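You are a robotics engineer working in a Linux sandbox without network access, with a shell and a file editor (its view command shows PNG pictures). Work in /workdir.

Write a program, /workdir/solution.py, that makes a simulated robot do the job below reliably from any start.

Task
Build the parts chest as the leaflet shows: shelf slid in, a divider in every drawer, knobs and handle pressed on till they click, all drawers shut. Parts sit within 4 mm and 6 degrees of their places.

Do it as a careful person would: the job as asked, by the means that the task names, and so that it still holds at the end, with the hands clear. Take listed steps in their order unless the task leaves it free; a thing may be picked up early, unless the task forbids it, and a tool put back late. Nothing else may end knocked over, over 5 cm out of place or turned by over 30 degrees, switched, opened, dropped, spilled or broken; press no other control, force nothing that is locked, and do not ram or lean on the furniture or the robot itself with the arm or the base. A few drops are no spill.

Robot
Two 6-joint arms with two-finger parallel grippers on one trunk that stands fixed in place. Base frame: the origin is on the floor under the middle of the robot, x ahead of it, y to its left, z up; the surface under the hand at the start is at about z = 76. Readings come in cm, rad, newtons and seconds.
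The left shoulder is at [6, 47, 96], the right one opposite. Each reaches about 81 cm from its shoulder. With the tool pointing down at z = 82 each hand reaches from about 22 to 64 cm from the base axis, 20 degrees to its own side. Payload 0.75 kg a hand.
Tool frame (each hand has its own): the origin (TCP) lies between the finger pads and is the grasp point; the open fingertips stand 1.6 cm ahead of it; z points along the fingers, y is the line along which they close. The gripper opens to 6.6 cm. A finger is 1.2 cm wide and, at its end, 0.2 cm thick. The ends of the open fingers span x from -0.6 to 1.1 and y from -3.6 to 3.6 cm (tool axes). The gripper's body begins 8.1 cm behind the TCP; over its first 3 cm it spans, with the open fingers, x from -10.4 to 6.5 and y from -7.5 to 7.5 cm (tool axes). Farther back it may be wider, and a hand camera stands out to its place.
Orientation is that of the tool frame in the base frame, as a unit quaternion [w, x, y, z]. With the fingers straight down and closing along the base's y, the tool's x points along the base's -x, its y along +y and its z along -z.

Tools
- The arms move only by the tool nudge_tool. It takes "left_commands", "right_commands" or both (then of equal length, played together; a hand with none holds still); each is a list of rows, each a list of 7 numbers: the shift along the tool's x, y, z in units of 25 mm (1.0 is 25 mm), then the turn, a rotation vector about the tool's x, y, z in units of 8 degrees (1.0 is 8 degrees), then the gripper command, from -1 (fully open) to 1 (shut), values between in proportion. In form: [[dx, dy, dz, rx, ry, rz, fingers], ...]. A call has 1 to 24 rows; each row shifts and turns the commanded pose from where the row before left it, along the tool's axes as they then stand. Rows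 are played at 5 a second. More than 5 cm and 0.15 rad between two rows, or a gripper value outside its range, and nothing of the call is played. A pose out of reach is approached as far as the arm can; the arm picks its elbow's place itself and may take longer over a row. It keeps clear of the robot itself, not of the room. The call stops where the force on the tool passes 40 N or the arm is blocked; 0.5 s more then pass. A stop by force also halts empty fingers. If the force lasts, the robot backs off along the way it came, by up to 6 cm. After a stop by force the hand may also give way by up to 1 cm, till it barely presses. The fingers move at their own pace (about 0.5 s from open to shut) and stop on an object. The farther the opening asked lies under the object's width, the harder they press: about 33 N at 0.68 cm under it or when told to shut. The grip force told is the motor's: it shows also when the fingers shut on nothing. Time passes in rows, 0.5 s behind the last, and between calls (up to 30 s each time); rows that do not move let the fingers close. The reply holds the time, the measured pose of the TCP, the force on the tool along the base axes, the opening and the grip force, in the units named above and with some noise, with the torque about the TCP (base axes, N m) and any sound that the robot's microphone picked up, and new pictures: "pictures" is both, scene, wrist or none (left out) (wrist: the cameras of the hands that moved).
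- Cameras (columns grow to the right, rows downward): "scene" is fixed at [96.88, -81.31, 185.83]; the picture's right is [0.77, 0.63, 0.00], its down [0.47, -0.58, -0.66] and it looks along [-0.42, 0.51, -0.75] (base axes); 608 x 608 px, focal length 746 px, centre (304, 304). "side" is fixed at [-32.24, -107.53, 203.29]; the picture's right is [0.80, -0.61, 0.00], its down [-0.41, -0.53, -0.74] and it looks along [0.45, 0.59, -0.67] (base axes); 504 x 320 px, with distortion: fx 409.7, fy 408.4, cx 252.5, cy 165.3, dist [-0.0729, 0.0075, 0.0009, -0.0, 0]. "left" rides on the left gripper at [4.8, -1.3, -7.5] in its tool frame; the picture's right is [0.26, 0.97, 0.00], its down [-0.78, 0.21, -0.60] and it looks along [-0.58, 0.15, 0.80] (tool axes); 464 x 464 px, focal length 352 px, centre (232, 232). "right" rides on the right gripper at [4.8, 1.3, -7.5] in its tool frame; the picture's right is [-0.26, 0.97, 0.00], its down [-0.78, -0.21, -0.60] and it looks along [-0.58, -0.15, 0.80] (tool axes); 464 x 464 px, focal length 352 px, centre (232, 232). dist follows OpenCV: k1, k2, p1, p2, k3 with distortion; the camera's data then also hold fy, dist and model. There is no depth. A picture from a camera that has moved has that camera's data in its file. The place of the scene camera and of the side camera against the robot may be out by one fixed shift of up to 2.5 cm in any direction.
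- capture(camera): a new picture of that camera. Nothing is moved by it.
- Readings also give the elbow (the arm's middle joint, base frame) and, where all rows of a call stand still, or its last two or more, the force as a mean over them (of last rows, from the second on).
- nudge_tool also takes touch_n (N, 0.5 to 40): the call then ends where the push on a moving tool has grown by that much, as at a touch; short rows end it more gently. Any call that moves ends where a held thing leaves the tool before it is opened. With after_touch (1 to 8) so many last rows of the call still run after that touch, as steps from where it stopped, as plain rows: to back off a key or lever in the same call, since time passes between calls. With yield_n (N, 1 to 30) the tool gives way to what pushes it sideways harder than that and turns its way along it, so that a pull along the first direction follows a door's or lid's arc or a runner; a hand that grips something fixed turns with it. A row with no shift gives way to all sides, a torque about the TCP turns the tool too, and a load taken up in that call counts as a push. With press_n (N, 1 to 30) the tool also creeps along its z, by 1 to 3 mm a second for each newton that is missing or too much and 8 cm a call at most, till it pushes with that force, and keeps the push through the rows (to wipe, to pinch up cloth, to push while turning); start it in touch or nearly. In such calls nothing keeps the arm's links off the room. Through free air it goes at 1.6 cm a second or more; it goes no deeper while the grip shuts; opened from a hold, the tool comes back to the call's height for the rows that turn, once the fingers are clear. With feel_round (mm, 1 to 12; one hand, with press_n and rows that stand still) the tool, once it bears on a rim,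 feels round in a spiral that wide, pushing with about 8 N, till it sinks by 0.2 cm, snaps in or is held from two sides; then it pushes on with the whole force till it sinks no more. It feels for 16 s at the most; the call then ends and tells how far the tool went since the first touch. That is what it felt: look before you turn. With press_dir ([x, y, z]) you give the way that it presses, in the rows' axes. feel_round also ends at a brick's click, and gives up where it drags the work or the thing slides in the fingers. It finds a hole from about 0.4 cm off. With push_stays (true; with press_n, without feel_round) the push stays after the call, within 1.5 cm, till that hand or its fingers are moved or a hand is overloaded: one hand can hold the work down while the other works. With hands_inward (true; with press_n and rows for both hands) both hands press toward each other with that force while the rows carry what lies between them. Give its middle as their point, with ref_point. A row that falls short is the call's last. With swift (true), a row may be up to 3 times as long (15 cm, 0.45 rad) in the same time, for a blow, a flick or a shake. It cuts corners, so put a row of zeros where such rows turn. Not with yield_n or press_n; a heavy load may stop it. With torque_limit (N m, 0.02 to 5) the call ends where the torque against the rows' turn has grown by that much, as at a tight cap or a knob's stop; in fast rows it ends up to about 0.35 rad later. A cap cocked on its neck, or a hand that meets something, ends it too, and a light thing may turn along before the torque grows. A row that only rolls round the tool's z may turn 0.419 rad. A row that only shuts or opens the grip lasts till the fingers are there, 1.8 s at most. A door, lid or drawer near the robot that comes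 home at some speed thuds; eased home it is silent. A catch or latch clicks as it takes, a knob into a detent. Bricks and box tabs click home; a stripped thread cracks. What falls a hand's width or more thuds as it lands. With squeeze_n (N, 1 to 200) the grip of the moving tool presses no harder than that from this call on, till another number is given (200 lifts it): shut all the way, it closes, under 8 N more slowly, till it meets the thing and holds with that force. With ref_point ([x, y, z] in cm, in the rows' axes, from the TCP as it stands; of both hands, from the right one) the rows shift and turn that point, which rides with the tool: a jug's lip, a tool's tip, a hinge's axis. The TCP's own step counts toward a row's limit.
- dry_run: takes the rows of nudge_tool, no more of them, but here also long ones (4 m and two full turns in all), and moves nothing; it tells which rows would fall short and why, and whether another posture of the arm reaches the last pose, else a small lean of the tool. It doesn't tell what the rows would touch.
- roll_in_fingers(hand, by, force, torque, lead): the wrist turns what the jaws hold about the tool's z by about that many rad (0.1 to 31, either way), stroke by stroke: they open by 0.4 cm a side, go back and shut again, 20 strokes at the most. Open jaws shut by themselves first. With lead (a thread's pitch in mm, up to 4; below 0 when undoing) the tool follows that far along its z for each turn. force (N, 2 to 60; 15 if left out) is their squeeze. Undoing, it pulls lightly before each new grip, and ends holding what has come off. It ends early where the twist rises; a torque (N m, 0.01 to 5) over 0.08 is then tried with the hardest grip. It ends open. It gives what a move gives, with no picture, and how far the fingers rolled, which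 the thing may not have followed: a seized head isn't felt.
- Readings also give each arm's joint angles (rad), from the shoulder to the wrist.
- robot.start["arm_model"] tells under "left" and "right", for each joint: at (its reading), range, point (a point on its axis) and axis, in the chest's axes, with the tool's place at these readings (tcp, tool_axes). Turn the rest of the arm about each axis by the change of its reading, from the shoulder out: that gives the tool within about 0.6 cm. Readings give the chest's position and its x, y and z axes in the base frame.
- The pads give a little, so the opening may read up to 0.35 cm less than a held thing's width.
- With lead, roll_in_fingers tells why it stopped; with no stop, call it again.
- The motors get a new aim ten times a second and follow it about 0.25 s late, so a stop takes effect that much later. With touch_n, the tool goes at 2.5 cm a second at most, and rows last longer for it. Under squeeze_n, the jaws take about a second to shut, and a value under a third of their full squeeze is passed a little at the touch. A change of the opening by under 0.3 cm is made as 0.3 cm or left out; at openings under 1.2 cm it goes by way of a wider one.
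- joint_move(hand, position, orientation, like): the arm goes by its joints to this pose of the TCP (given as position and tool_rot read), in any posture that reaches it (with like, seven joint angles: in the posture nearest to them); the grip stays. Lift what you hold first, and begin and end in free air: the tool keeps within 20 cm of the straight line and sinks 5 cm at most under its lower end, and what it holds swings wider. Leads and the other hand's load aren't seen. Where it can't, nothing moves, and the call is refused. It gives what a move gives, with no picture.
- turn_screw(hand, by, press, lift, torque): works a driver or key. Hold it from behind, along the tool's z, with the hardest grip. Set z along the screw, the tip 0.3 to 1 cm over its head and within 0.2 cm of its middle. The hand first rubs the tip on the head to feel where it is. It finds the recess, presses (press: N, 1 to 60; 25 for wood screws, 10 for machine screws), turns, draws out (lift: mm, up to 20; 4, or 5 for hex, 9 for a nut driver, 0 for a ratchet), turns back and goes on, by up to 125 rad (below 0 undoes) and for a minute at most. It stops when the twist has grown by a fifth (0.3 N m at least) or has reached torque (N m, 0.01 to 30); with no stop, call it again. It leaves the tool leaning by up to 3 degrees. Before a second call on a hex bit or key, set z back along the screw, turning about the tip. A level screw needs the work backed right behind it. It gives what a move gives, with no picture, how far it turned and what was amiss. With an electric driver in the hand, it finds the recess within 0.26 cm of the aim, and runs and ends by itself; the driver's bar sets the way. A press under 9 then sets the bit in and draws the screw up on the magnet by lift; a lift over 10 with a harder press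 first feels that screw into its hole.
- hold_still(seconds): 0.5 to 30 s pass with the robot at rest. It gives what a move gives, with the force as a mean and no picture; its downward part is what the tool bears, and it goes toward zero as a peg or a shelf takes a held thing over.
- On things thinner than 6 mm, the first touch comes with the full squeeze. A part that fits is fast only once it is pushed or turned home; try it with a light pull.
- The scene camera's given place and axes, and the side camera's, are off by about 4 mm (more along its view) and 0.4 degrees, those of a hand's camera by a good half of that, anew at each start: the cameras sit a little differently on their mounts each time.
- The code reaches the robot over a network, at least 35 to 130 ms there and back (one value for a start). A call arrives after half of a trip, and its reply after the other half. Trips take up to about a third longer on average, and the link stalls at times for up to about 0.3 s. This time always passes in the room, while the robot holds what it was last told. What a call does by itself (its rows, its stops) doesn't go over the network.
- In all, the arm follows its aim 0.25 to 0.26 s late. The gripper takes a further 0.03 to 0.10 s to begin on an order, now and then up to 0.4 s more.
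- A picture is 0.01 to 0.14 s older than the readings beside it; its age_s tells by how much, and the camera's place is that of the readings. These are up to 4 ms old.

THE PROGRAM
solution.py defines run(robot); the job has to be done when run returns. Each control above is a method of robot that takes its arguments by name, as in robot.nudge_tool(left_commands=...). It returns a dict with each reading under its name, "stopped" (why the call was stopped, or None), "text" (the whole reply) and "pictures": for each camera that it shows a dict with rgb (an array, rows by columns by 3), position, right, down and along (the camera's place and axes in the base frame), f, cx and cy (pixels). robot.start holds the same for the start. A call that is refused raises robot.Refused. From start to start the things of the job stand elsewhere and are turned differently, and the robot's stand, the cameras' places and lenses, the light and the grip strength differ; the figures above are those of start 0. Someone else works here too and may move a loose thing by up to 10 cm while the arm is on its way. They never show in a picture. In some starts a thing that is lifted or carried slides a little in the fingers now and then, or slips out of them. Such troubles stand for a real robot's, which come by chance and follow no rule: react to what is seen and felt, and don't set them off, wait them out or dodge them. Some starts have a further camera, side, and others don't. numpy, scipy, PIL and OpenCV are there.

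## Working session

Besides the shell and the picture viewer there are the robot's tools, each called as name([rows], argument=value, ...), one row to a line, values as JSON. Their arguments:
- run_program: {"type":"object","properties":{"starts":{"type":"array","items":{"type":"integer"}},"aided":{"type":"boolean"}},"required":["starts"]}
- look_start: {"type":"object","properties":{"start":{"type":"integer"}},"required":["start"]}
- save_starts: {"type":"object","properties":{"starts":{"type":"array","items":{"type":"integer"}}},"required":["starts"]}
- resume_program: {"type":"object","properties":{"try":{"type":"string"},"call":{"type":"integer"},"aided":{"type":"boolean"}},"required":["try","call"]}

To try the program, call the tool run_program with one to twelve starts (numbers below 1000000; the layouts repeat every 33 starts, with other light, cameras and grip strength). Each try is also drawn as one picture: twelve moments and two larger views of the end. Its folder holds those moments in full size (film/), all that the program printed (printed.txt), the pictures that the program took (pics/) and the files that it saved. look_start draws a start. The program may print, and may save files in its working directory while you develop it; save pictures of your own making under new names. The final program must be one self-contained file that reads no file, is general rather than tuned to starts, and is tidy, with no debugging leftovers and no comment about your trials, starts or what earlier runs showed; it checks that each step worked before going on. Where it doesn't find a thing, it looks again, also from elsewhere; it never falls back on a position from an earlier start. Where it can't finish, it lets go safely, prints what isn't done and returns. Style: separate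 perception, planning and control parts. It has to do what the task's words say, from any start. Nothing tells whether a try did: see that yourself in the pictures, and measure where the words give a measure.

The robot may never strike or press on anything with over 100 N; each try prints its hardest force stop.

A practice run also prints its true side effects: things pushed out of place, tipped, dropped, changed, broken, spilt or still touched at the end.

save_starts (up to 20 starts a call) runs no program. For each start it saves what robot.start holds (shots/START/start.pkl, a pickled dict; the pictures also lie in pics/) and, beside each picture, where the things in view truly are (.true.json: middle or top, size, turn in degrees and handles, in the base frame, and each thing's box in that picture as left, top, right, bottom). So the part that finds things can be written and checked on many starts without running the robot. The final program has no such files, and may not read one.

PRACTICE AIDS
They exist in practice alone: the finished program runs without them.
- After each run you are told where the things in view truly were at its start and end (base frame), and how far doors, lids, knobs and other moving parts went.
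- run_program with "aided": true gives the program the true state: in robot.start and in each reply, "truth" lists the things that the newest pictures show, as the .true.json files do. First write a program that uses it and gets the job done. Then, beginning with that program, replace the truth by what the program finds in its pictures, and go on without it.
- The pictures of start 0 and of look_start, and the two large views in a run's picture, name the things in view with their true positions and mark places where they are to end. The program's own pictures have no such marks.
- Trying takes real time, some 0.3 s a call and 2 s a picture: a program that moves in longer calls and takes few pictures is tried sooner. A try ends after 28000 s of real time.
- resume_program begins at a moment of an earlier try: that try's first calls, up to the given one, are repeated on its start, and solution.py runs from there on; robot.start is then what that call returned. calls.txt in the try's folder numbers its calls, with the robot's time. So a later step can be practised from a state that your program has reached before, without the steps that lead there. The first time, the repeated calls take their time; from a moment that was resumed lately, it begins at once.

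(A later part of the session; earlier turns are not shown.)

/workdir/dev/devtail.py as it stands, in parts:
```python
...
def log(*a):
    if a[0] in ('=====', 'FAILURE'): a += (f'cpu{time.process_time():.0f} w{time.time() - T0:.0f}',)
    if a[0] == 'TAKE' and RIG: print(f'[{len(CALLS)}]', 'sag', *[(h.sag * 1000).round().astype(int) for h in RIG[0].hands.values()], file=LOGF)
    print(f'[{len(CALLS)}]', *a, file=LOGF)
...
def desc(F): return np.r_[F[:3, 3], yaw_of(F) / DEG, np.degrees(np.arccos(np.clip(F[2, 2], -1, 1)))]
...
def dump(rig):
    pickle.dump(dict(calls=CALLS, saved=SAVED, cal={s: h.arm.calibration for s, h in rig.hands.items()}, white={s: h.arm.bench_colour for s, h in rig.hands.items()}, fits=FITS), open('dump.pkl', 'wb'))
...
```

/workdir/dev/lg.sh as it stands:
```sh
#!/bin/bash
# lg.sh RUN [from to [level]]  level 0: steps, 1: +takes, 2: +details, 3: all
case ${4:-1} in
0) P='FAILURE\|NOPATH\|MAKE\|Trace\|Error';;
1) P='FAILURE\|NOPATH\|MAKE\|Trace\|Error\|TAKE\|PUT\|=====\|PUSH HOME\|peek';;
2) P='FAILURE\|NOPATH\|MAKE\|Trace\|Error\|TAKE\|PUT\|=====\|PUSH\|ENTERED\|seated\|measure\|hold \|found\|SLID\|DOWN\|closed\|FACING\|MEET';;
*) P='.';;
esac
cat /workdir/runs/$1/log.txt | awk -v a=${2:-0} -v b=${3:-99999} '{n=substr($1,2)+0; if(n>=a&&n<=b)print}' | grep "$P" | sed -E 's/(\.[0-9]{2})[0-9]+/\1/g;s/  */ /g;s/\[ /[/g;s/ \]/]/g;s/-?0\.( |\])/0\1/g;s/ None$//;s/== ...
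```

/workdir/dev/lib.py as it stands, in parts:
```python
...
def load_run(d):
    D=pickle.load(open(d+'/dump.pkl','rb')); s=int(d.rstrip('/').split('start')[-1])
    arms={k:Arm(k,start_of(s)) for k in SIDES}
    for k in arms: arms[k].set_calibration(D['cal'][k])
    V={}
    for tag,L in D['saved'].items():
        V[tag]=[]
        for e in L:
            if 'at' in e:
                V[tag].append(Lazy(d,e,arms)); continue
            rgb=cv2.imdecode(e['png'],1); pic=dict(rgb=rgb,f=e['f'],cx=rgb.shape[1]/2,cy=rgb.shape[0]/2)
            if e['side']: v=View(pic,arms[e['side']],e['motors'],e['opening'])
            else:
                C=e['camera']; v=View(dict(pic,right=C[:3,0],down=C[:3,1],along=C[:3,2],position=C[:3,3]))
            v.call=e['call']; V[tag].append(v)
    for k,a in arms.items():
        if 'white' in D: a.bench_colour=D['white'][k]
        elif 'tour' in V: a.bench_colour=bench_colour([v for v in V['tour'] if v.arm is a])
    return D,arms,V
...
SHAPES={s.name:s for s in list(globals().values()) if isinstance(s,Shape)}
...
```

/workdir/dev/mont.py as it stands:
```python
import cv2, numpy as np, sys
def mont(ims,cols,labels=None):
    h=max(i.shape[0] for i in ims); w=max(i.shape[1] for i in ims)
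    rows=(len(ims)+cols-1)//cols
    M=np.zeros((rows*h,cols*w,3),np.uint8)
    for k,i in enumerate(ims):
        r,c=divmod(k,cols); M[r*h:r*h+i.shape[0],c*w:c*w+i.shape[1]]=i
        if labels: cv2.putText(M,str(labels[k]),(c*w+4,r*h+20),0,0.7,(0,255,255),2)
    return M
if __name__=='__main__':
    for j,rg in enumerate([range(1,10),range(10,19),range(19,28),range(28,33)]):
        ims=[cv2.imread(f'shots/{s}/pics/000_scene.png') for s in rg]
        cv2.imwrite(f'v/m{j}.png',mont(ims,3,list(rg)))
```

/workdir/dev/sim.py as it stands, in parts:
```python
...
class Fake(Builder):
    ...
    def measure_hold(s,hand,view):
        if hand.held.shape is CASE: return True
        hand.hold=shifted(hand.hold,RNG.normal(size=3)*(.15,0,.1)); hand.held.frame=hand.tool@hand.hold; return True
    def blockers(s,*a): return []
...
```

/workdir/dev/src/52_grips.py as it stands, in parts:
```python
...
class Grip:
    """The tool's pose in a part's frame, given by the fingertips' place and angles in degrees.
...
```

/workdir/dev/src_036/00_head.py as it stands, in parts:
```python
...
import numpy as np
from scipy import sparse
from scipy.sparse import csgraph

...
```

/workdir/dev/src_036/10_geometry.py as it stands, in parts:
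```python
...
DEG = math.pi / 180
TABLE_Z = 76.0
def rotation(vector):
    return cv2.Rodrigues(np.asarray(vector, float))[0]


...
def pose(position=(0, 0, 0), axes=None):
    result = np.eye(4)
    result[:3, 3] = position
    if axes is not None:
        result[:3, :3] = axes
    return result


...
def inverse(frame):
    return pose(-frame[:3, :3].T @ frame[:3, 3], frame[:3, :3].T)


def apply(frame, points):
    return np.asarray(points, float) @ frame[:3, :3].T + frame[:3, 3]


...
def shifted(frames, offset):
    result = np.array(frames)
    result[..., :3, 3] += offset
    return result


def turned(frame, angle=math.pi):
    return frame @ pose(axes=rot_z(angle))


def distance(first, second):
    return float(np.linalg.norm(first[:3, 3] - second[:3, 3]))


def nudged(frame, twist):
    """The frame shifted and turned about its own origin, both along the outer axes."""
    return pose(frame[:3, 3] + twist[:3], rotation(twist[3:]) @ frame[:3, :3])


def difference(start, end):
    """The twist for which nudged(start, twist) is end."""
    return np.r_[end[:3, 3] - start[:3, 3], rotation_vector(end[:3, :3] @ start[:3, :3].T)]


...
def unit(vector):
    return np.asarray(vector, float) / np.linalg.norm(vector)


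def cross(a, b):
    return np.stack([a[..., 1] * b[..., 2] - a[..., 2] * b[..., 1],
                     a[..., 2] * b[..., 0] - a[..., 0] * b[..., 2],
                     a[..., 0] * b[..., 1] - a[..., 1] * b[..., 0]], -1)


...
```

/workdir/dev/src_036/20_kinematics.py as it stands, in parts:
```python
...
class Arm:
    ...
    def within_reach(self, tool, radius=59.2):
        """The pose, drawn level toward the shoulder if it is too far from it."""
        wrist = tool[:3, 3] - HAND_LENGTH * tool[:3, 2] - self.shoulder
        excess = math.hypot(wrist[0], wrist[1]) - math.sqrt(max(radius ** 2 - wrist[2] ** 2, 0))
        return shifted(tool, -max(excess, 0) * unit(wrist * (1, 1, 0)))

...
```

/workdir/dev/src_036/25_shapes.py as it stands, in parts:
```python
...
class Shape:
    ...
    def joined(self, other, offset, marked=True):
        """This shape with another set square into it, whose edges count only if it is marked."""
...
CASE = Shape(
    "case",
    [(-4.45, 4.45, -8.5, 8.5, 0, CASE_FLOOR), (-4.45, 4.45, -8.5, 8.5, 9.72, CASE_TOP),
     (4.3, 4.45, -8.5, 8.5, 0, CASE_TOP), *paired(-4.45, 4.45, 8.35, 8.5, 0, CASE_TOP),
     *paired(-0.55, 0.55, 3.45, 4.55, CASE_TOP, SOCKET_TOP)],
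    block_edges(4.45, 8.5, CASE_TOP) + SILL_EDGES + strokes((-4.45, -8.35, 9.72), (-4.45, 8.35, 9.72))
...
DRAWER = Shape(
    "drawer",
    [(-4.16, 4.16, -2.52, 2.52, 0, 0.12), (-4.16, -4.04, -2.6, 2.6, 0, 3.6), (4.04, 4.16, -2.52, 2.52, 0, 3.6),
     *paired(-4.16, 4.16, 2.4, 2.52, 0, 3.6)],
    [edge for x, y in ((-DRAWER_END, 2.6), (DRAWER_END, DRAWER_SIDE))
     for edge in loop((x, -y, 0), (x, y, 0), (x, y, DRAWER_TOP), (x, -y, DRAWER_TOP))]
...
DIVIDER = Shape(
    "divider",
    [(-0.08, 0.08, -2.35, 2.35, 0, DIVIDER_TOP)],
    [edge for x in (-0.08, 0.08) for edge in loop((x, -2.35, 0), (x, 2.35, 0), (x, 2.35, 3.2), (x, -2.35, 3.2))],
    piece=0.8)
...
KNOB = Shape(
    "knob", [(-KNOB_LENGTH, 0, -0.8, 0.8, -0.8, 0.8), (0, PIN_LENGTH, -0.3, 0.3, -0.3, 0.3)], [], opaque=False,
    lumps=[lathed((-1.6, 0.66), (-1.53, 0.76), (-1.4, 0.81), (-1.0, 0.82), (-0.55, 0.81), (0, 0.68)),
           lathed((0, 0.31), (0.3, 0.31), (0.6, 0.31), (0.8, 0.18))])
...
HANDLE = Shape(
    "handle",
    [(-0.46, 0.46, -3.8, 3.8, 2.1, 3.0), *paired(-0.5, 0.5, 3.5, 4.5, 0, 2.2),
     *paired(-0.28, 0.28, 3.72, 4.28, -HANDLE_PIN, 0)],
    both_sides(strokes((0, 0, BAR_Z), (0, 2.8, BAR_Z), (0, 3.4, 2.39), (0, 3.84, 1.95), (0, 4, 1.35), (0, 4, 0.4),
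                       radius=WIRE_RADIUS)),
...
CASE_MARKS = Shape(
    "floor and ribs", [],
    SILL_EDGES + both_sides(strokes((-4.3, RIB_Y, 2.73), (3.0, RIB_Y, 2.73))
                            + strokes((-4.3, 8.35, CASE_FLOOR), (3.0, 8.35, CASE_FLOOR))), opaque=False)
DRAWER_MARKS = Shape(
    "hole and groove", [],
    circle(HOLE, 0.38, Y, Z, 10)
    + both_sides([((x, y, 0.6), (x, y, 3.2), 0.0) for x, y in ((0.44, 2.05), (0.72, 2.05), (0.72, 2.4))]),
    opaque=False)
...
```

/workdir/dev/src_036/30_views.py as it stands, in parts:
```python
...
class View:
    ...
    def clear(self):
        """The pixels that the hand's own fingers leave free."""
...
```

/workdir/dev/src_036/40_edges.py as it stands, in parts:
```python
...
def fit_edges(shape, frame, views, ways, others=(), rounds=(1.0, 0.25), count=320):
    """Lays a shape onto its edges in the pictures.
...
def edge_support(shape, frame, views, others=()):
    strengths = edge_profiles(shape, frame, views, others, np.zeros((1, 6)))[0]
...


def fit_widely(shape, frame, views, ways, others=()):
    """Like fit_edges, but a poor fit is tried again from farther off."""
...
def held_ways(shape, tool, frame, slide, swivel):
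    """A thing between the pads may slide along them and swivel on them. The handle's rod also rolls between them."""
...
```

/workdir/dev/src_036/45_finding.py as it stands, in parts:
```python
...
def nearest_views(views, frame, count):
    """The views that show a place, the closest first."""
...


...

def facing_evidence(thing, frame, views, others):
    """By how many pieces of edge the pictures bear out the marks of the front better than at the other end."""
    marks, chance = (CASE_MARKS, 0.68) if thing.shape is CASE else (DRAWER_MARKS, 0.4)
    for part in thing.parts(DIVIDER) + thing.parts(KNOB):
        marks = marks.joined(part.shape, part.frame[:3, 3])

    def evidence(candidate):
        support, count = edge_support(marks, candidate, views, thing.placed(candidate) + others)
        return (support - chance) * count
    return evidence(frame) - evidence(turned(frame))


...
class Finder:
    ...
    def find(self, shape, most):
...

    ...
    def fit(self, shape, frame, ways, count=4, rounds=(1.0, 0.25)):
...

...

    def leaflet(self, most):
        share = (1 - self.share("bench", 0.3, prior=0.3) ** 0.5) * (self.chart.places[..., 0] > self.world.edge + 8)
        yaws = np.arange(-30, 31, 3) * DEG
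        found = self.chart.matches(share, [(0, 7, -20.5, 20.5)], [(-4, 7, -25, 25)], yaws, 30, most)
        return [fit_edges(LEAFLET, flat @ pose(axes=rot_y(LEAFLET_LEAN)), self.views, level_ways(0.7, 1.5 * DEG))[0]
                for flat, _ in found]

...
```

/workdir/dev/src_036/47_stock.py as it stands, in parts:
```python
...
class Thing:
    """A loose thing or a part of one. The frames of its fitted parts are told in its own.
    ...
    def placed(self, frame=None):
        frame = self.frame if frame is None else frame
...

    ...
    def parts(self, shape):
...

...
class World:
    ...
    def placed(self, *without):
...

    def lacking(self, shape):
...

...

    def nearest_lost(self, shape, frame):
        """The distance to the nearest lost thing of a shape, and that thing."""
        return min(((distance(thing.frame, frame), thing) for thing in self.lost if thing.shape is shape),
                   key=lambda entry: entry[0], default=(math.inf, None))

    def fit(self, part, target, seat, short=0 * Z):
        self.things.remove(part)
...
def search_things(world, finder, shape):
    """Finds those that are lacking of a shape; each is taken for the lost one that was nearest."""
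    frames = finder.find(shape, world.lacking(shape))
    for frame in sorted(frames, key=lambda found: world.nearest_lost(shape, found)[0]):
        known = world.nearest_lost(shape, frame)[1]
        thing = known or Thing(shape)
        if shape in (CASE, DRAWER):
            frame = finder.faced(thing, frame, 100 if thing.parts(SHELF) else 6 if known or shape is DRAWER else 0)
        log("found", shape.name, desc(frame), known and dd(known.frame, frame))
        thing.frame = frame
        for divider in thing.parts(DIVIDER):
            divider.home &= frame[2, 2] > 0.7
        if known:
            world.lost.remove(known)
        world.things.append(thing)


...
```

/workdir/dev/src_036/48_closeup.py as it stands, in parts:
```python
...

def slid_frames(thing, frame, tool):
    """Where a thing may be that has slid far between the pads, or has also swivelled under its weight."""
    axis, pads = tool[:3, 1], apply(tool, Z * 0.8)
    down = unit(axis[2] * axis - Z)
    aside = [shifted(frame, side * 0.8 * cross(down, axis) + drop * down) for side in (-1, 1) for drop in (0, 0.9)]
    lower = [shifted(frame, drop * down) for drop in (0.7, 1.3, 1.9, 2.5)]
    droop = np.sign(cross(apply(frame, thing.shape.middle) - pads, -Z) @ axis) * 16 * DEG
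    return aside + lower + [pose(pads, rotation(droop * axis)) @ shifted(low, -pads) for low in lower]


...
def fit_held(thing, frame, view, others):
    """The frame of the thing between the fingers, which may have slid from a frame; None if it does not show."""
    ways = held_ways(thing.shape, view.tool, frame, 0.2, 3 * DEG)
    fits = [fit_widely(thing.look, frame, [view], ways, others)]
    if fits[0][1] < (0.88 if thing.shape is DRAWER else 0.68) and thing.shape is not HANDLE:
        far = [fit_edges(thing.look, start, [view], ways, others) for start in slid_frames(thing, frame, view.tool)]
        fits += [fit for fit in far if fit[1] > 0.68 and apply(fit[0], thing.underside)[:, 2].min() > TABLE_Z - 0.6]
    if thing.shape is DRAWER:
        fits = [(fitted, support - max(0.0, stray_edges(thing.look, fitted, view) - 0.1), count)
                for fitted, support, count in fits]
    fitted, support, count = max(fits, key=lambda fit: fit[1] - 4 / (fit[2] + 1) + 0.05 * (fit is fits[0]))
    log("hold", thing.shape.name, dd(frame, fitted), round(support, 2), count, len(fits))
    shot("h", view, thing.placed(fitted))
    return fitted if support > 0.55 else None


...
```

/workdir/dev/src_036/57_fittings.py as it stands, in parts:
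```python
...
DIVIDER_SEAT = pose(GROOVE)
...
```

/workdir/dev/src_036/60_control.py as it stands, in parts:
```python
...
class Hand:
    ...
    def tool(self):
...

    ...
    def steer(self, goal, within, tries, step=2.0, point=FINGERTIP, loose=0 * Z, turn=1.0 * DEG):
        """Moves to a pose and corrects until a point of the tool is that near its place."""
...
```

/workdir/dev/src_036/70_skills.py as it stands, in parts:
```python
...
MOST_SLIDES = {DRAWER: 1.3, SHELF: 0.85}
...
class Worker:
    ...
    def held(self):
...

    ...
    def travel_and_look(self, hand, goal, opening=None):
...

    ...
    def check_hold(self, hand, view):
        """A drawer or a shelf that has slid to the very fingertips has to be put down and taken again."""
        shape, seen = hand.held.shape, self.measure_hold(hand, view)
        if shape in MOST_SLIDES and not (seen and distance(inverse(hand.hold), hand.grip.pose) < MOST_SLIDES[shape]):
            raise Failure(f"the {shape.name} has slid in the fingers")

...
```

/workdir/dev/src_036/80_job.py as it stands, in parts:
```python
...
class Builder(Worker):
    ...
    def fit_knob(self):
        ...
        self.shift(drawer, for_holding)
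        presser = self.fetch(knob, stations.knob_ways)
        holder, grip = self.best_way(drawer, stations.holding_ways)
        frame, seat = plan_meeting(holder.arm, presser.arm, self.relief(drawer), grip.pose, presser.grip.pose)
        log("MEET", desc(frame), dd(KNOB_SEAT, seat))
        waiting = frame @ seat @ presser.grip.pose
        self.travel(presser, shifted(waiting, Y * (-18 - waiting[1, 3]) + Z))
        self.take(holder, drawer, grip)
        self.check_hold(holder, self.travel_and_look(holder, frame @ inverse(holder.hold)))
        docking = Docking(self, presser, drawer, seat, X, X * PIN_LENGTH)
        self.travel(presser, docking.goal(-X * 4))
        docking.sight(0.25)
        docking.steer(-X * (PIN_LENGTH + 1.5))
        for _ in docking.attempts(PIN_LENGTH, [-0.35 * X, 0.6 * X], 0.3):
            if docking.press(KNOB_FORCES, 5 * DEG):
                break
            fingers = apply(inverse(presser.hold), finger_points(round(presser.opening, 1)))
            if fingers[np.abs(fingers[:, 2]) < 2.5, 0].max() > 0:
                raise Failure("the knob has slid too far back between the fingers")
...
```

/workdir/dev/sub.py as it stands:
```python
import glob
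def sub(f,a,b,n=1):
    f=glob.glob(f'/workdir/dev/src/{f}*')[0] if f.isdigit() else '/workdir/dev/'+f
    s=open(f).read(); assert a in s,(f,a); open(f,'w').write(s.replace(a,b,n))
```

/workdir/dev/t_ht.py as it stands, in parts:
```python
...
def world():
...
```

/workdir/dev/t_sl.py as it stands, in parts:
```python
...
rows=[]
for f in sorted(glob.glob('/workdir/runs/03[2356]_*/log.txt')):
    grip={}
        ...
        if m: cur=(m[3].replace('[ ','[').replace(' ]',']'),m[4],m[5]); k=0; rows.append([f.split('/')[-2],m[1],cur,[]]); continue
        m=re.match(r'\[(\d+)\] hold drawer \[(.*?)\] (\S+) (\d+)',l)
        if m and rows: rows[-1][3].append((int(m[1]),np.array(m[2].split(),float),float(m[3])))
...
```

```bash
cd /workdir/dev; cat > ed.py <<'EOF'
from sub import sub
sub('00','from scipy import sparse\n','from scipy import optimize, sparse\n')
sub('45','''def facing_evidence(thing, frame, views, others):
    """By how many pieces of edge the pictures bear out the marks of the front better than at the other end."""
    marks, chance = (CASE_MARKS, 0.68) if thing.shape is CASE else (DRAWER_MARKS, 0.4)
    for part in thing.parts(DIVIDER) + thing.parts(KNOB):
        marks = marks.joined(part.shape, part.frame[:3, 3])

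    def evidence(candidate):
        support, count = edge_support(marks, candidate, views, thing.placed(candidate) + others)
        return (support - chance) * count
    return evidence(frame) - evidence(turned(frame))
''','''def marks_evidence(thing, frame, views, others):
    """By how many pieces of edge more than by chance the pictures bear out the marks of a front and the parts."""
    marks, chance = (CASE_MARKS, 0.68) if thing.shape is CASE else (DRAWER_MARKS, 0.4)
    for part in thing.parts(DIVIDER) + thing.parts(KNOB):
        marks = marks.joined(part.shape, part.frame[:3, 3])
    support, count = edge_support(marks, frame, views, thing.placed(frame) + others)
    return (support - chance) * count


def facing_evidence(thing, frame, views, others):
    return marks_evidence(thing, frame, views, others) - marks_evidence(thing, turned(frame), views, others)
''')
sub('45','''    def leaflet(self, most):''','''    def unlikeness(self, thing, frame):
        """How much speaks against a lost thing being the one at a frame. Drawers differ by the parts that they have."""
        evidence = [marks_evidence(thing, way, nearest_views(self.views, frame, 4), self.blockers(frame))
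                    for way in (frame, turned(frame)) if thing.shape is DRAWER]
        log("like", [part.shape.name for part in thing.fitted], desc(frame), distance(thing.frame, frame), np.round(evidence, 1))
        return distance(thing.frame, frame) - max(evidence, default=0.0) / 2

    def leaflet(self, most):''')
sub('47','''    def nearest_lost(self, shape, frame):
        """The distance to the nearest lost thing of a shape, and that thing."""
        return min(((distance(thing.frame, frame), thing) for thing in self.lost if thing.shape is shape),
                   key=lambda entry: entry[0], default=(math.inf, None))

''','')
sub('47','''    """Finds those that are lacking of a shape; each is taken for the lost one that was nearest."""
    frames = finder.find(shape, world.lacking(shape))
    for frame in sorted(frames, key=lambda found: world.nearest_lost(shape, found)[0]):
        known = world.nearest_lost(shape, frame)[1]
        thing = known or Thing(shape)
''','''    """Finds those that are lacking of a shape, and takes them for the lost ones that they are most like."""
    frames, lost = finder.find(shape, world.lacking(shape)), [thing for thing in world.lost if thing.shape is shape]
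    costs = np.reshape([finder.unlikeness(thing, frame) for frame in frames for thing in lost], (len(frames), len(lost)))
    matches = {row: lost[column] for row, column in zip(*optimize.linear_sum_assignment(costs))}
    for row, frame in enumerate(frames):
        known = matches.get(row)
        thing = known or Thing(shape)
''')
sub('48','''def slid_frames(thing, frame, tool):
    """Where a thing may be that has slid far between the pads, or has also swivelled under its weight."""
    axis, pads = tool[:3, 1], apply(tool, Z * 0.8)
    down = unit(axis[2] * axis - Z)
    aside = [shifted(frame, side * 0.8 * cross(down, axis) + drop * down) for side in (-1, 1) for drop in (0, 0.9)]
    lower = [shifted(frame, drop * down) for drop in (0.7, 1.3, 1.9, 2.5)]
    droop = np.sign(cross(apply(frame, thing.shape.middle) - pads, -Z) @ axis) * 16 * DEG
    return aside + lower + [pose(pads, rotation(droop * axis)) @ shifted(low, -pads) for low in lower]
''','''def swivelled(thing, frame, tool, angle):
    """The frame of a thing after its weight has turned it by an angle between the pads."""
    axis, pads = tool[:3, 1], apply(tool, Z * 0.8)
    sense = np.sign(cross(apply(frame, thing.shape.middle) - pads, -Z) @ axis)
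    return pose(pads, rotation(sense * angle * axis)) @ shifted(frame, -pads)


def slid_frames(thing, frame, tool):
    """Where a thing may be that has slid far between the pads, and may also droop."""
    axis = tool[:3, 1]
    down = unit(axis[2] * axis - Z)
    aside = [shifted(frame, side * 0.8 * cross(down, axis) + drop * down) for side in (-1, 1) for drop in (0, 0.9)]
    lower = [shifted(frame, drop * down) for drop in (0.7, 1.3, 1.9, 2.5)]
    return aside + lower + [swivelled(thing, low, tool, 16 * DEG) for low in lower]


def hanging_frames(thing, frame, tool):
    return [shifted(swivelled(thing, frame, tool, angle * DEG), -Z * drop)
            for angle in range(60, 111, 10) for drop in (0, 0.8, 1.6)]
''')
sub('48','''    ways = held_ways(thing.shape, view.tool, frame, 0.2, 3 * DEG)
    fits = [fit_widely(thing.look, frame, [view], ways, others)]
    if fits[0][1] < (0.88 if thing.shape is DRAWER else 0.68) and thing.shape is not HANDLE:
        far = [fit_edges(thing.look, start, [view], ways, others) for start in slid_frames(thing, frame, view.tool)]
        fits += [fit for fit in far if fit[1] > 0.68 and apply(fit[0], thing.underside)[:, 2].min() > TABLE_Z - 0.6]
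    if thing.shape is DRAWER:
''','''    def ways(start):
        return held_ways(thing.shape, view.tool, start, 0.2, 3 * DEG)

    def far_fits(starts, least):
        far = [fit_edges(thing.look, start, [view], ways(start), others) for start in starts]
        return [fit for fit in far if fit[1] > least and apply(fit[0], thing.underside)[:, 2].min() > TABLE_Z - 0.6]

    fits = [fit_widely(thing.look, frame, [view], ways(frame), others)]
    if fits[0][1] < (0.88 if thing.shape is DRAWER else 0.68) and thing.shape is not HANDLE:
        fits += far_fits(slid_frames(thing, frame, view.tool), 0.77 if thing.shape is DRAWER else 0.68)
    if thing.shape is DRAWER:
        if max(fit[1] for fit in fits) < 0.6:
            fits += far_fits(hanging_frames(thing, frame, view.tool), 0.8)
''')
sub('70','''        """A drawer or a shelf that has slid to the very fingertips has to be put down and taken again."""
        shape, seen = hand.held.shape, self.measure_hold(hand, view)
        if shape in MOST_SLIDES and not (seen and distance(inverse(hand.hold), hand.grip.pose) < MOST_SLIDES[shape]):
''','''        """A drawer or a shelf that hangs from the very fingertips has to be put down and taken again."""
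        shape, seen = hand.held.shape, self.measure_hold(hand, view)
        slide, swivel = np.linalg.norm(difference(inverse(hand.hold), hand.grip.pose).reshape(2, 3), axis=1)
        if shape in MOST_SLIDES and not (seen and slide < MOST_SLIDES[shape] and swivel < 40 * DEG):
''')
sub('80','''        self.check_hold(holder, self.travel_and_look(holder, frame @ inverse(holder.hold)))
''','''        self.check_hold(holder, self.travel_and_look(holder, frame @ inverse(holder.hold)))
        holder.steer(holder.arm.within_reach(frame @ inverse(holder.hold)), 0.8, 1, turn=5 * DEG)
''')
EOF
python3 ed.py; cat /tmp/s0; ps aux | grep sim.py | head -3; grep -n "def within_reach" -A14 src/20*; grep -n "def difference" -A8 src/10*
```

```text
agent    22039  0.0  0.0   4320  2640 ?        S    17:46   0:00 grep sim.py
120:    def within_reach(self, tool, radius=59.2):
121-        """The pose, drawn level toward the shoulder if it is too far from it."""
122-        wrist = tool[:3, 3] - HAND_LENGTH * tool[:3, 2] - self.shoulder
123-        excess = math.hypot(wrist[0], wrist[1]) - math.sqrt(max(radius ** 2 - wrist[2] ** 2, 0))
124-        return shifted(tool, -max(excess, 0) * unit(wrist * (1, 1, 0)))
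125-
126-    def motor_angles(self, reply):
127-        """The joint readings, sharpened with the finer readings of the tool and the elbow."""
128-        q = np.array(reply[self.side + "_joint angles"], float)[[0, 1, 3, 4, 5, 6]] * self.joint_signs
129-        tool, axes, points = self.chain(q)
130-        told = pose(reply[self.side + "_position"], quaternion_matrix(reply[self.side + "_tool_rot"]))
131-        elbow = np.zeros((3, 6))
132-        elbow[:, :2] = cross(axes[:2], points[2] - points[:2]).T
133-        rows = np.vstack([self.jacobian(q), elbow, np.eye(6)])
134-        misses = np.r_[difference(tool, told), reply[self.side + "_elbow"] - points[2], np.zeros(6)]
104:def difference(start, end):
105-    """The twist for which nudged(start, twist) is end."""
106-    return np.r_[end[:3, 3] - start[:3, 3], rotation_vector(end[:3, :3] @ start[:3, :3].T)]
107-
108-
109-def along_bench(start, end):
110-    """The start moved to the end as far as sliding and turning on a level does that."""
111-    return nudged(start, difference(start, end) * (1, 1, 0, 0, 0, 1))
112-
```

```bash
cd /workdir/dev; cat > t_hang.py <<'EOF'
from lib import *
import lib
lib.__dict__['log']=lambda *a:print('    ',*a)
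G0=Grip((2.6,0,1.4),180,42,5.1,6.2)
for run,calls in (('036_start429',(1001,1006,1026)),('036_start432',(1118,1123,1155,1173)),('036_start425',(1005,)),('035_start414',(353,843,1025,1106,1271,1707)),('033_start325',(1735,)),('033_start327',(551,))):
    D,arms,V=load_run('/workdir/runs/'+run)
    t=Thing(DRAWER); d=Thing(DIVIDER); d.frame=d.seat=DIVIDER_SEAT; d.home=True; t.fitted=[d]
    for v in V['h']:
        if v.call in calls and v.arm.side=='left':
            print(run,v.call,end='')
            fit_held(t,v.tool@inverse(G0.pose),v,[])
EOF
python3 t_hang.py; W=170 ./lg.sh 036_start425 1005 1130 1 | grep -i "found\|fail\|confirm drawer\|faced" | head -30
```

```text
036_start429 1001     hold drawer [-0.04  0.03 -0.06  0.03 -0.08 -0.55] 0.87 81 3
036_start429 1006     hold drawer [ 0.43 -0.04 -0.22 -0.96 -5.71 -0.05] 0.37 77 1
036_start429 1026     hold drawer [ 0.03 -0.27  0.62 -1.53 -0.92  0.71] 0.46 76 1
036_start432 1118     hold drawer [-0.08 -0.04  0.01 -0.44  0.29  0.41] 0.86 81 4
036_start432 1123     hold drawer [-0.78  0.25  0.37  4.36 -5.73 -1.44] 0.67 62 1
036_start432 1155     hold drawer [ 0.13  0.22  0.68  0.04 -4.83 -2.39] 0.85 65 1
036_start432 1173     hold drawer [-0.44  0.24  0.74  0.17 -4.2  -1.26] 0.82 65 1
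036_start425 1005     hold drawer [  0.82   0.17  -1.13   2.16 -12.51  -0.56] 0.83 65 3
035_start414 353     hold drawer [  0.04   0.53  -0.88   1.13 -12.19  -7.6 ] 0.83 54 2
035_start414 843     hold drawer [  0.27   0.41  -0.9    0.16 -12.84  -5.62] 0.82 51 2
035_start414 1025     hold drawer [  0.84   0.25  -0.78   0.55 -12.46  -4.01] 0.8 56 2
035_start414 1106     hold drawer [ -0.15   0.34  -1.02   0.98 -12.67  -3.31] 0.9 57 1
035_start414 1271     hold drawer [  0.55   0.    -0.87   0.32 -12.62   0.2 ] 0.81 64 2
035_start414 1707     hold drawer [  0.86   0.23  -0.73   0.35 -12.29  -3.82] 0.79 57 2
033_start325 1735     hold drawer [ 0.25  0.05 -1.86  0.12  0.1  -0.73] 0.88 82 4
033_start327 551     hold drawer [-0.23  0.06 -0.13 -2.88 -9.07 -1.55] 0.69 65 2
1040 FAILURE the drawer is not seen where it was fit_knob>attempts>sight>vet cpu103 w1352
```

```bash
cd /workdir/dev; cat > ed.py <<'EOF'
from sub import sub
sub('48','''        return [fit for fit in far if fit[1] > least and apply(fit[0], thing.underside)[:, 2].min() > TABLE_Z - 0.6]
''','''        return [(fitted, support, count) for fitted, support, count in far if support > least and count >= 12
                and apply(fitted, thing.underside)[:, 2].min() > TABLE_Z - 0.6]
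''')
sub('48','''        if max(fit[1] for fit in fits) < 0.6:
            fits += far_fits(hanging_frames(thing, frame, view.tool), 0.8)
''','''        if max(fit[1] for fit in fits) < 0.77:
            fits += far_fits(hanging_frames(thing, frame, view.tool), 0.85)
''')
EOF
python3 ed.py; cat > t_hang2.py <<'EOF'
from lib import *
import lib,re
OUT=[]
lib.__dict__['log']=lambda *a:OUT.append(a)
n=0
for d in sorted(glob.glob('/workdir/runs/03[2356]_*')):
    if not os.path.exists(d+'/dump.pkl'): continue
    L={}
    for l in open(d+'/log.txt'):
        m=re.match(r'\[(\d+)\] hold drawer \[(.*?)\] (\S+) (\d+)',re.sub(r'\s+',' ',l))
        if m:
            x=np.array(m[2].split(),float)
            if float(m[3])<.8 or np.linalg.norm(x[:3])>.9: L[int(m[1])]=(x,float(m[3]))
    if not L: continue
    D,arms,V=load_run(d)
    for tag,k,pl in D['fits']:
        v=V[tag][k]
        if tag=='h' and v.call in L and pl[0][0]=='drawer':
            x,s=L[v.call]; F=pl[0][1]
            t=Thing(DRAWER)
            for nm,f in pl[1:]:
                p=Thing(SHAPES[nm]); p.frame=p.seat=inverse(F)@f; p.home=True; t.fitted.append(p)
            start=F@inverse(nudged(np.eye(4),np.r_[x[:3],x[3:]*DEG]))
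            OUT.clear(); fit_held(t,start,v,[]); o=OUT[-1]; n+=1
            e=o[2]-x
            if np.linalg.norm(e[:3])>.5 or np.linalg.norm(e[3:])>6: print(d[-12:],v.call,x,s,'->',*o[2:])
print(n)
EOF
python3 t_hang2.py; cat /tmp/s0
```

```text
032_start276 336 [-1.2   0.11 -1.06 -1.36 15.67  1.05] 0.79 -> [ 0.15  0.    0.17 -0.55 -1.03  0.92] 0.76 60 2
033_start311 740 [  0.7    0.05  -0.84   0.15 -12.16   0.1 ] 0.88 -> [ 0.06  0.09  0.01  0.39  0.13 -0.28] 0.82 81 4
033_start315 1139 [  0.61  -0.01  -0.68  -0.08 -12.04   0.01] 0.85 -> [ 0.07  0.04  0.03  0.05  0.11 -0.47] 0.79 81 2
033_start318 247 [-1.12  0.02 -1.02 -0.79 14.88 -0.27] 0.82 -> [ 0.01 -0.02 -0.   -0.52  0.18 -0.49] 0.77 61 2
035_start414 843 [  0.41  -0.12  -0.84   0.08 -12.22   0.72] 0.81 -> [  1.     0.35  -0.72   0.46 -12.27  -6.17] 0.79 51 1
035_start414 1629 [-0.98 -0.01 -0.06 -0.26 -0.38  0.54] 0.9 -> [ 0.05  0.01 -0.06 -0.11 -0.26 -0.18] 0.85 64 6
035_start414 1707 [  1.1    0.41  -0.75   0.83 -12.47  -6.34] 0.8 -> [  0.83  -0.02  -0.81   0.11 -12.47   0.29] 0.83 65 2
035_start414 1826 [ -0.1    0.42  -1.01   0.55 -12.93  -5.03] 0.87 -> [  0.47   0.2   -0.88   0.32 -13.02  -3.12] 0.77 58 2
035_start417 262 [-0.01 -0.02 -0.1   0.22  0.32 -0.73] 0.7 -> [-1.09  0.05 -1.07 -0.09 14.03 -0.31] 0.78 69 2
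035_start423 504 [ 0.19 -0.9  -0.61 -2.85 -0.37  0.56] 0.85 -> [-0.2   0.2   0.71 -2.41  0.3  -0.33] 0.9 16 1
036_start425 1005 [  0.57  -0.03  -1.26   1.38 -12.22   1.31] 0.91 -> [  0.84   0.04  -1.58   1.37 -18.28   0.53] 0.87 23 2
036_start429 1006 [  1.1    0.15  -1.87   5.32 -16.49   0.52] 0.75 -> [ 0.35  0.07 -0.13  1.41 -6.68  0.68] 0.32 65 1
036_start429 1162 [  0.89  -0.04  -0.8    0.36 -12.97   0.22] 0.88 -> [  0.24   0.24  -0.95   0.53 -13.03  -2.49] 0.93 62 1
036_start430 302 [-1.16  0.07 -1.   -1.34 15.09  0.87] 0.8 -> [ 0.02  0.04  0.06 -0.31  0.21  0.46] 0.75 61 3
036_start432 1123 [  1.48   0.09  -1.94   2.14 -18.7   -0.37] 0.73 -> [  5.52   0.09  -2.01   0.56 -93.9   -1.29] 0.92 24 3
036_start432 1548 [  0.8   -0.06  -0.8   -0.08 -11.54   0.25] 0.82 -> [ 0.07 -0.11 -0.05 -0.23 -0.14  1.2 ] 0.73 81 1
418
0 cas2 she1 dra40 div6 kno7 han2 92s 925 ok room5 way0 lifts 2,2 H[11, 15, 5, 3, 12] E[0, 0]  
2 she1 dra24 div6 kno10 cas2 han2 58s 763 ok room1 way0 lifts 2,2 H[5, 6, 18, 0, 1] E[0, 1]  
4 han2 cas2 she1 dra24 div6 kno9 57s 742 ok room1 way0 lifts 2,2 H[0, 7, 8, 9, 6] E[0, 0]  
6 cas3 kno8 she1 div6 dra25 han1 46s 754 ok room0 way1 lifts 6,2,2 H[5, 7, 8, 6, 5] E[0, 0]  
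8 dra31 cas4 she1 div6 kno10 han1 72s 895 ok room0 way3 lifts 2,2,2,2 H[6, 13, 2, 7, 9] E[0, 0]  
```

```bash
cd /workdir/dev; for a in "033_start311 738 752" "033_start315 1136 1145" "032_start276 334 346" "033_start318 245 256" "036_start430 300 310" "036_start432 1546 1556" "035_start414 841 850" "035_start414 1023 1032"; do echo $a; W=150 ./lg.sh $a 3 | grep "hold dr\|sighting drawer left\|SIGHT\|FAIL" | head -4; done; grep -n "tour" /workdir/runs/036_start425/log.txt | head -3;  W=170 ./lg.sh 036_start425 1040 1100 3 | grep -i "found\|fail\|confirm drawer\|faced" | head -30
```

```text
033_start311 738 752
740 hold drawer [0.7 0.05 -0.84 0.15 -12.16 0.1] 0.88 60 4
744 hold drawer [0.03 0 0 -0.11 -0.01 -0.25] 0.85 65 4
746 sighting drawer left [0 0.01 0 0.02 0.01 -0.09] 0.85 65
746 FAILURE the drawer is not seen where it was fit_knob>sight>vet cpu64 w930
033_start315 1136 1145
1139 hold drawer [0.61 -0.01 -0.68 -0.08 -12.04 0.01] 0.85 77 5
1143 sighting drawer left [-0.73 0.15 -0.01 -0.06 -0.13 0.04] 0.94 77
1143 FAILURE the drawer is not seen where it was fit_knob>sight>vet cpu157 w1457
032_start276 334 346
336 hold drawer [-1.2 0.11 -1.06 -1.36 15.67 1.05] 0.79 76 2
339 hold drawer [0.01 -0.01 -0.01 -0.08 -0.4 0.09] 0.8 76 2
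033_start318 245 256
247 hold drawer [-1.12 0.02 -1.02 -0.79 14.88 -0.27] 0.82 76 4
250 hold drawer [-0.1 -0.02 -0.16 -0.29 0.23 0.08] 0.76 77 4
036_start430 300 310
302 hold drawer [-1.16 0.07 -1. -1.34 15.09 0.87] 0.8 76 5
306 hold drawer [-0.08 0.03 -0.21 0.31 -0.09 -0.3] 0.78 76 2
036_start432 1546 1556
1548 hold drawer [0.8 -0.06 -0.8 -0.08 -11.54 0.25] 0.82 65 3
1551 sighting drawer left [-0.79 0.1 0.01 -0.19 0.04 0.62] 0.91 65
1551 FAILURE the drawer is not seen where it was fit_knob>sight>vet cpu187 w2094
035_start414 841 850
843 hold drawer [0.41 -0.12 -0.84 0.08 -12.22 0.72] 0.81 64 2
848 hold drawer [0.24 0.03 -0.05 -0.07 -0.29 0.43] 0.84 65 5
850 sighting drawer left [0 -0.01 0 0.01 0.01 0.27] 0.84 65
850 FAILURE the drawer is not seen where it was fit_knob>sight>vet cpu148 w1217
035_start414 1023 1032
1025 hold drawer [1.1 0.38 -0.74 0.49 -11.97 -7.21] 0.8 56 2
1029 hold drawer [-0.1 0 -0.02 0.54 -0.7 0.13] 0.86 56 4
1040 FAILURE the drawer is not seen where it was fit_knob>attempts>sight>vet cpu103 w1352
1081 confirm drawer [0.13 0.05 0 0 0 0.34] 0.93 385
1081 faced drawer 0.95 86.6 6
1081 confirm drawer [0.07 0.02 0 0 0 0.42] 0.93 470
1081 faced drawer 0.93 68.8 6
1081 confirm drawer [-0.22 -0.54 0 0 0 -2.64] 0.19 377
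1081 confirm drawer [-0.33 0.79 0 0 0 -2.68] 0.4 339
1081 confirm drawer [0.15 0 0 0 0 -0.03] 0.93 473
1081 faced drawer 0.93 95.4 6
1081 confirm drawer [0.26 0 0 0 0 1.03] 0.92 392
1081 faced drawer 0.95 23.9 6
1081 faced drawer 0.84 -50.3 6
1081 found drawer [43.38 8. 76. 160.04 0] [-1.4 1.4 0.06 -0.02 -0.05 -169.44]
1081 faced drawer 0.96 59.4 6
1081 found drawer [43.21 2.41 76. -20.3 0] [6.36 14. 0 0 0 129.97]
```

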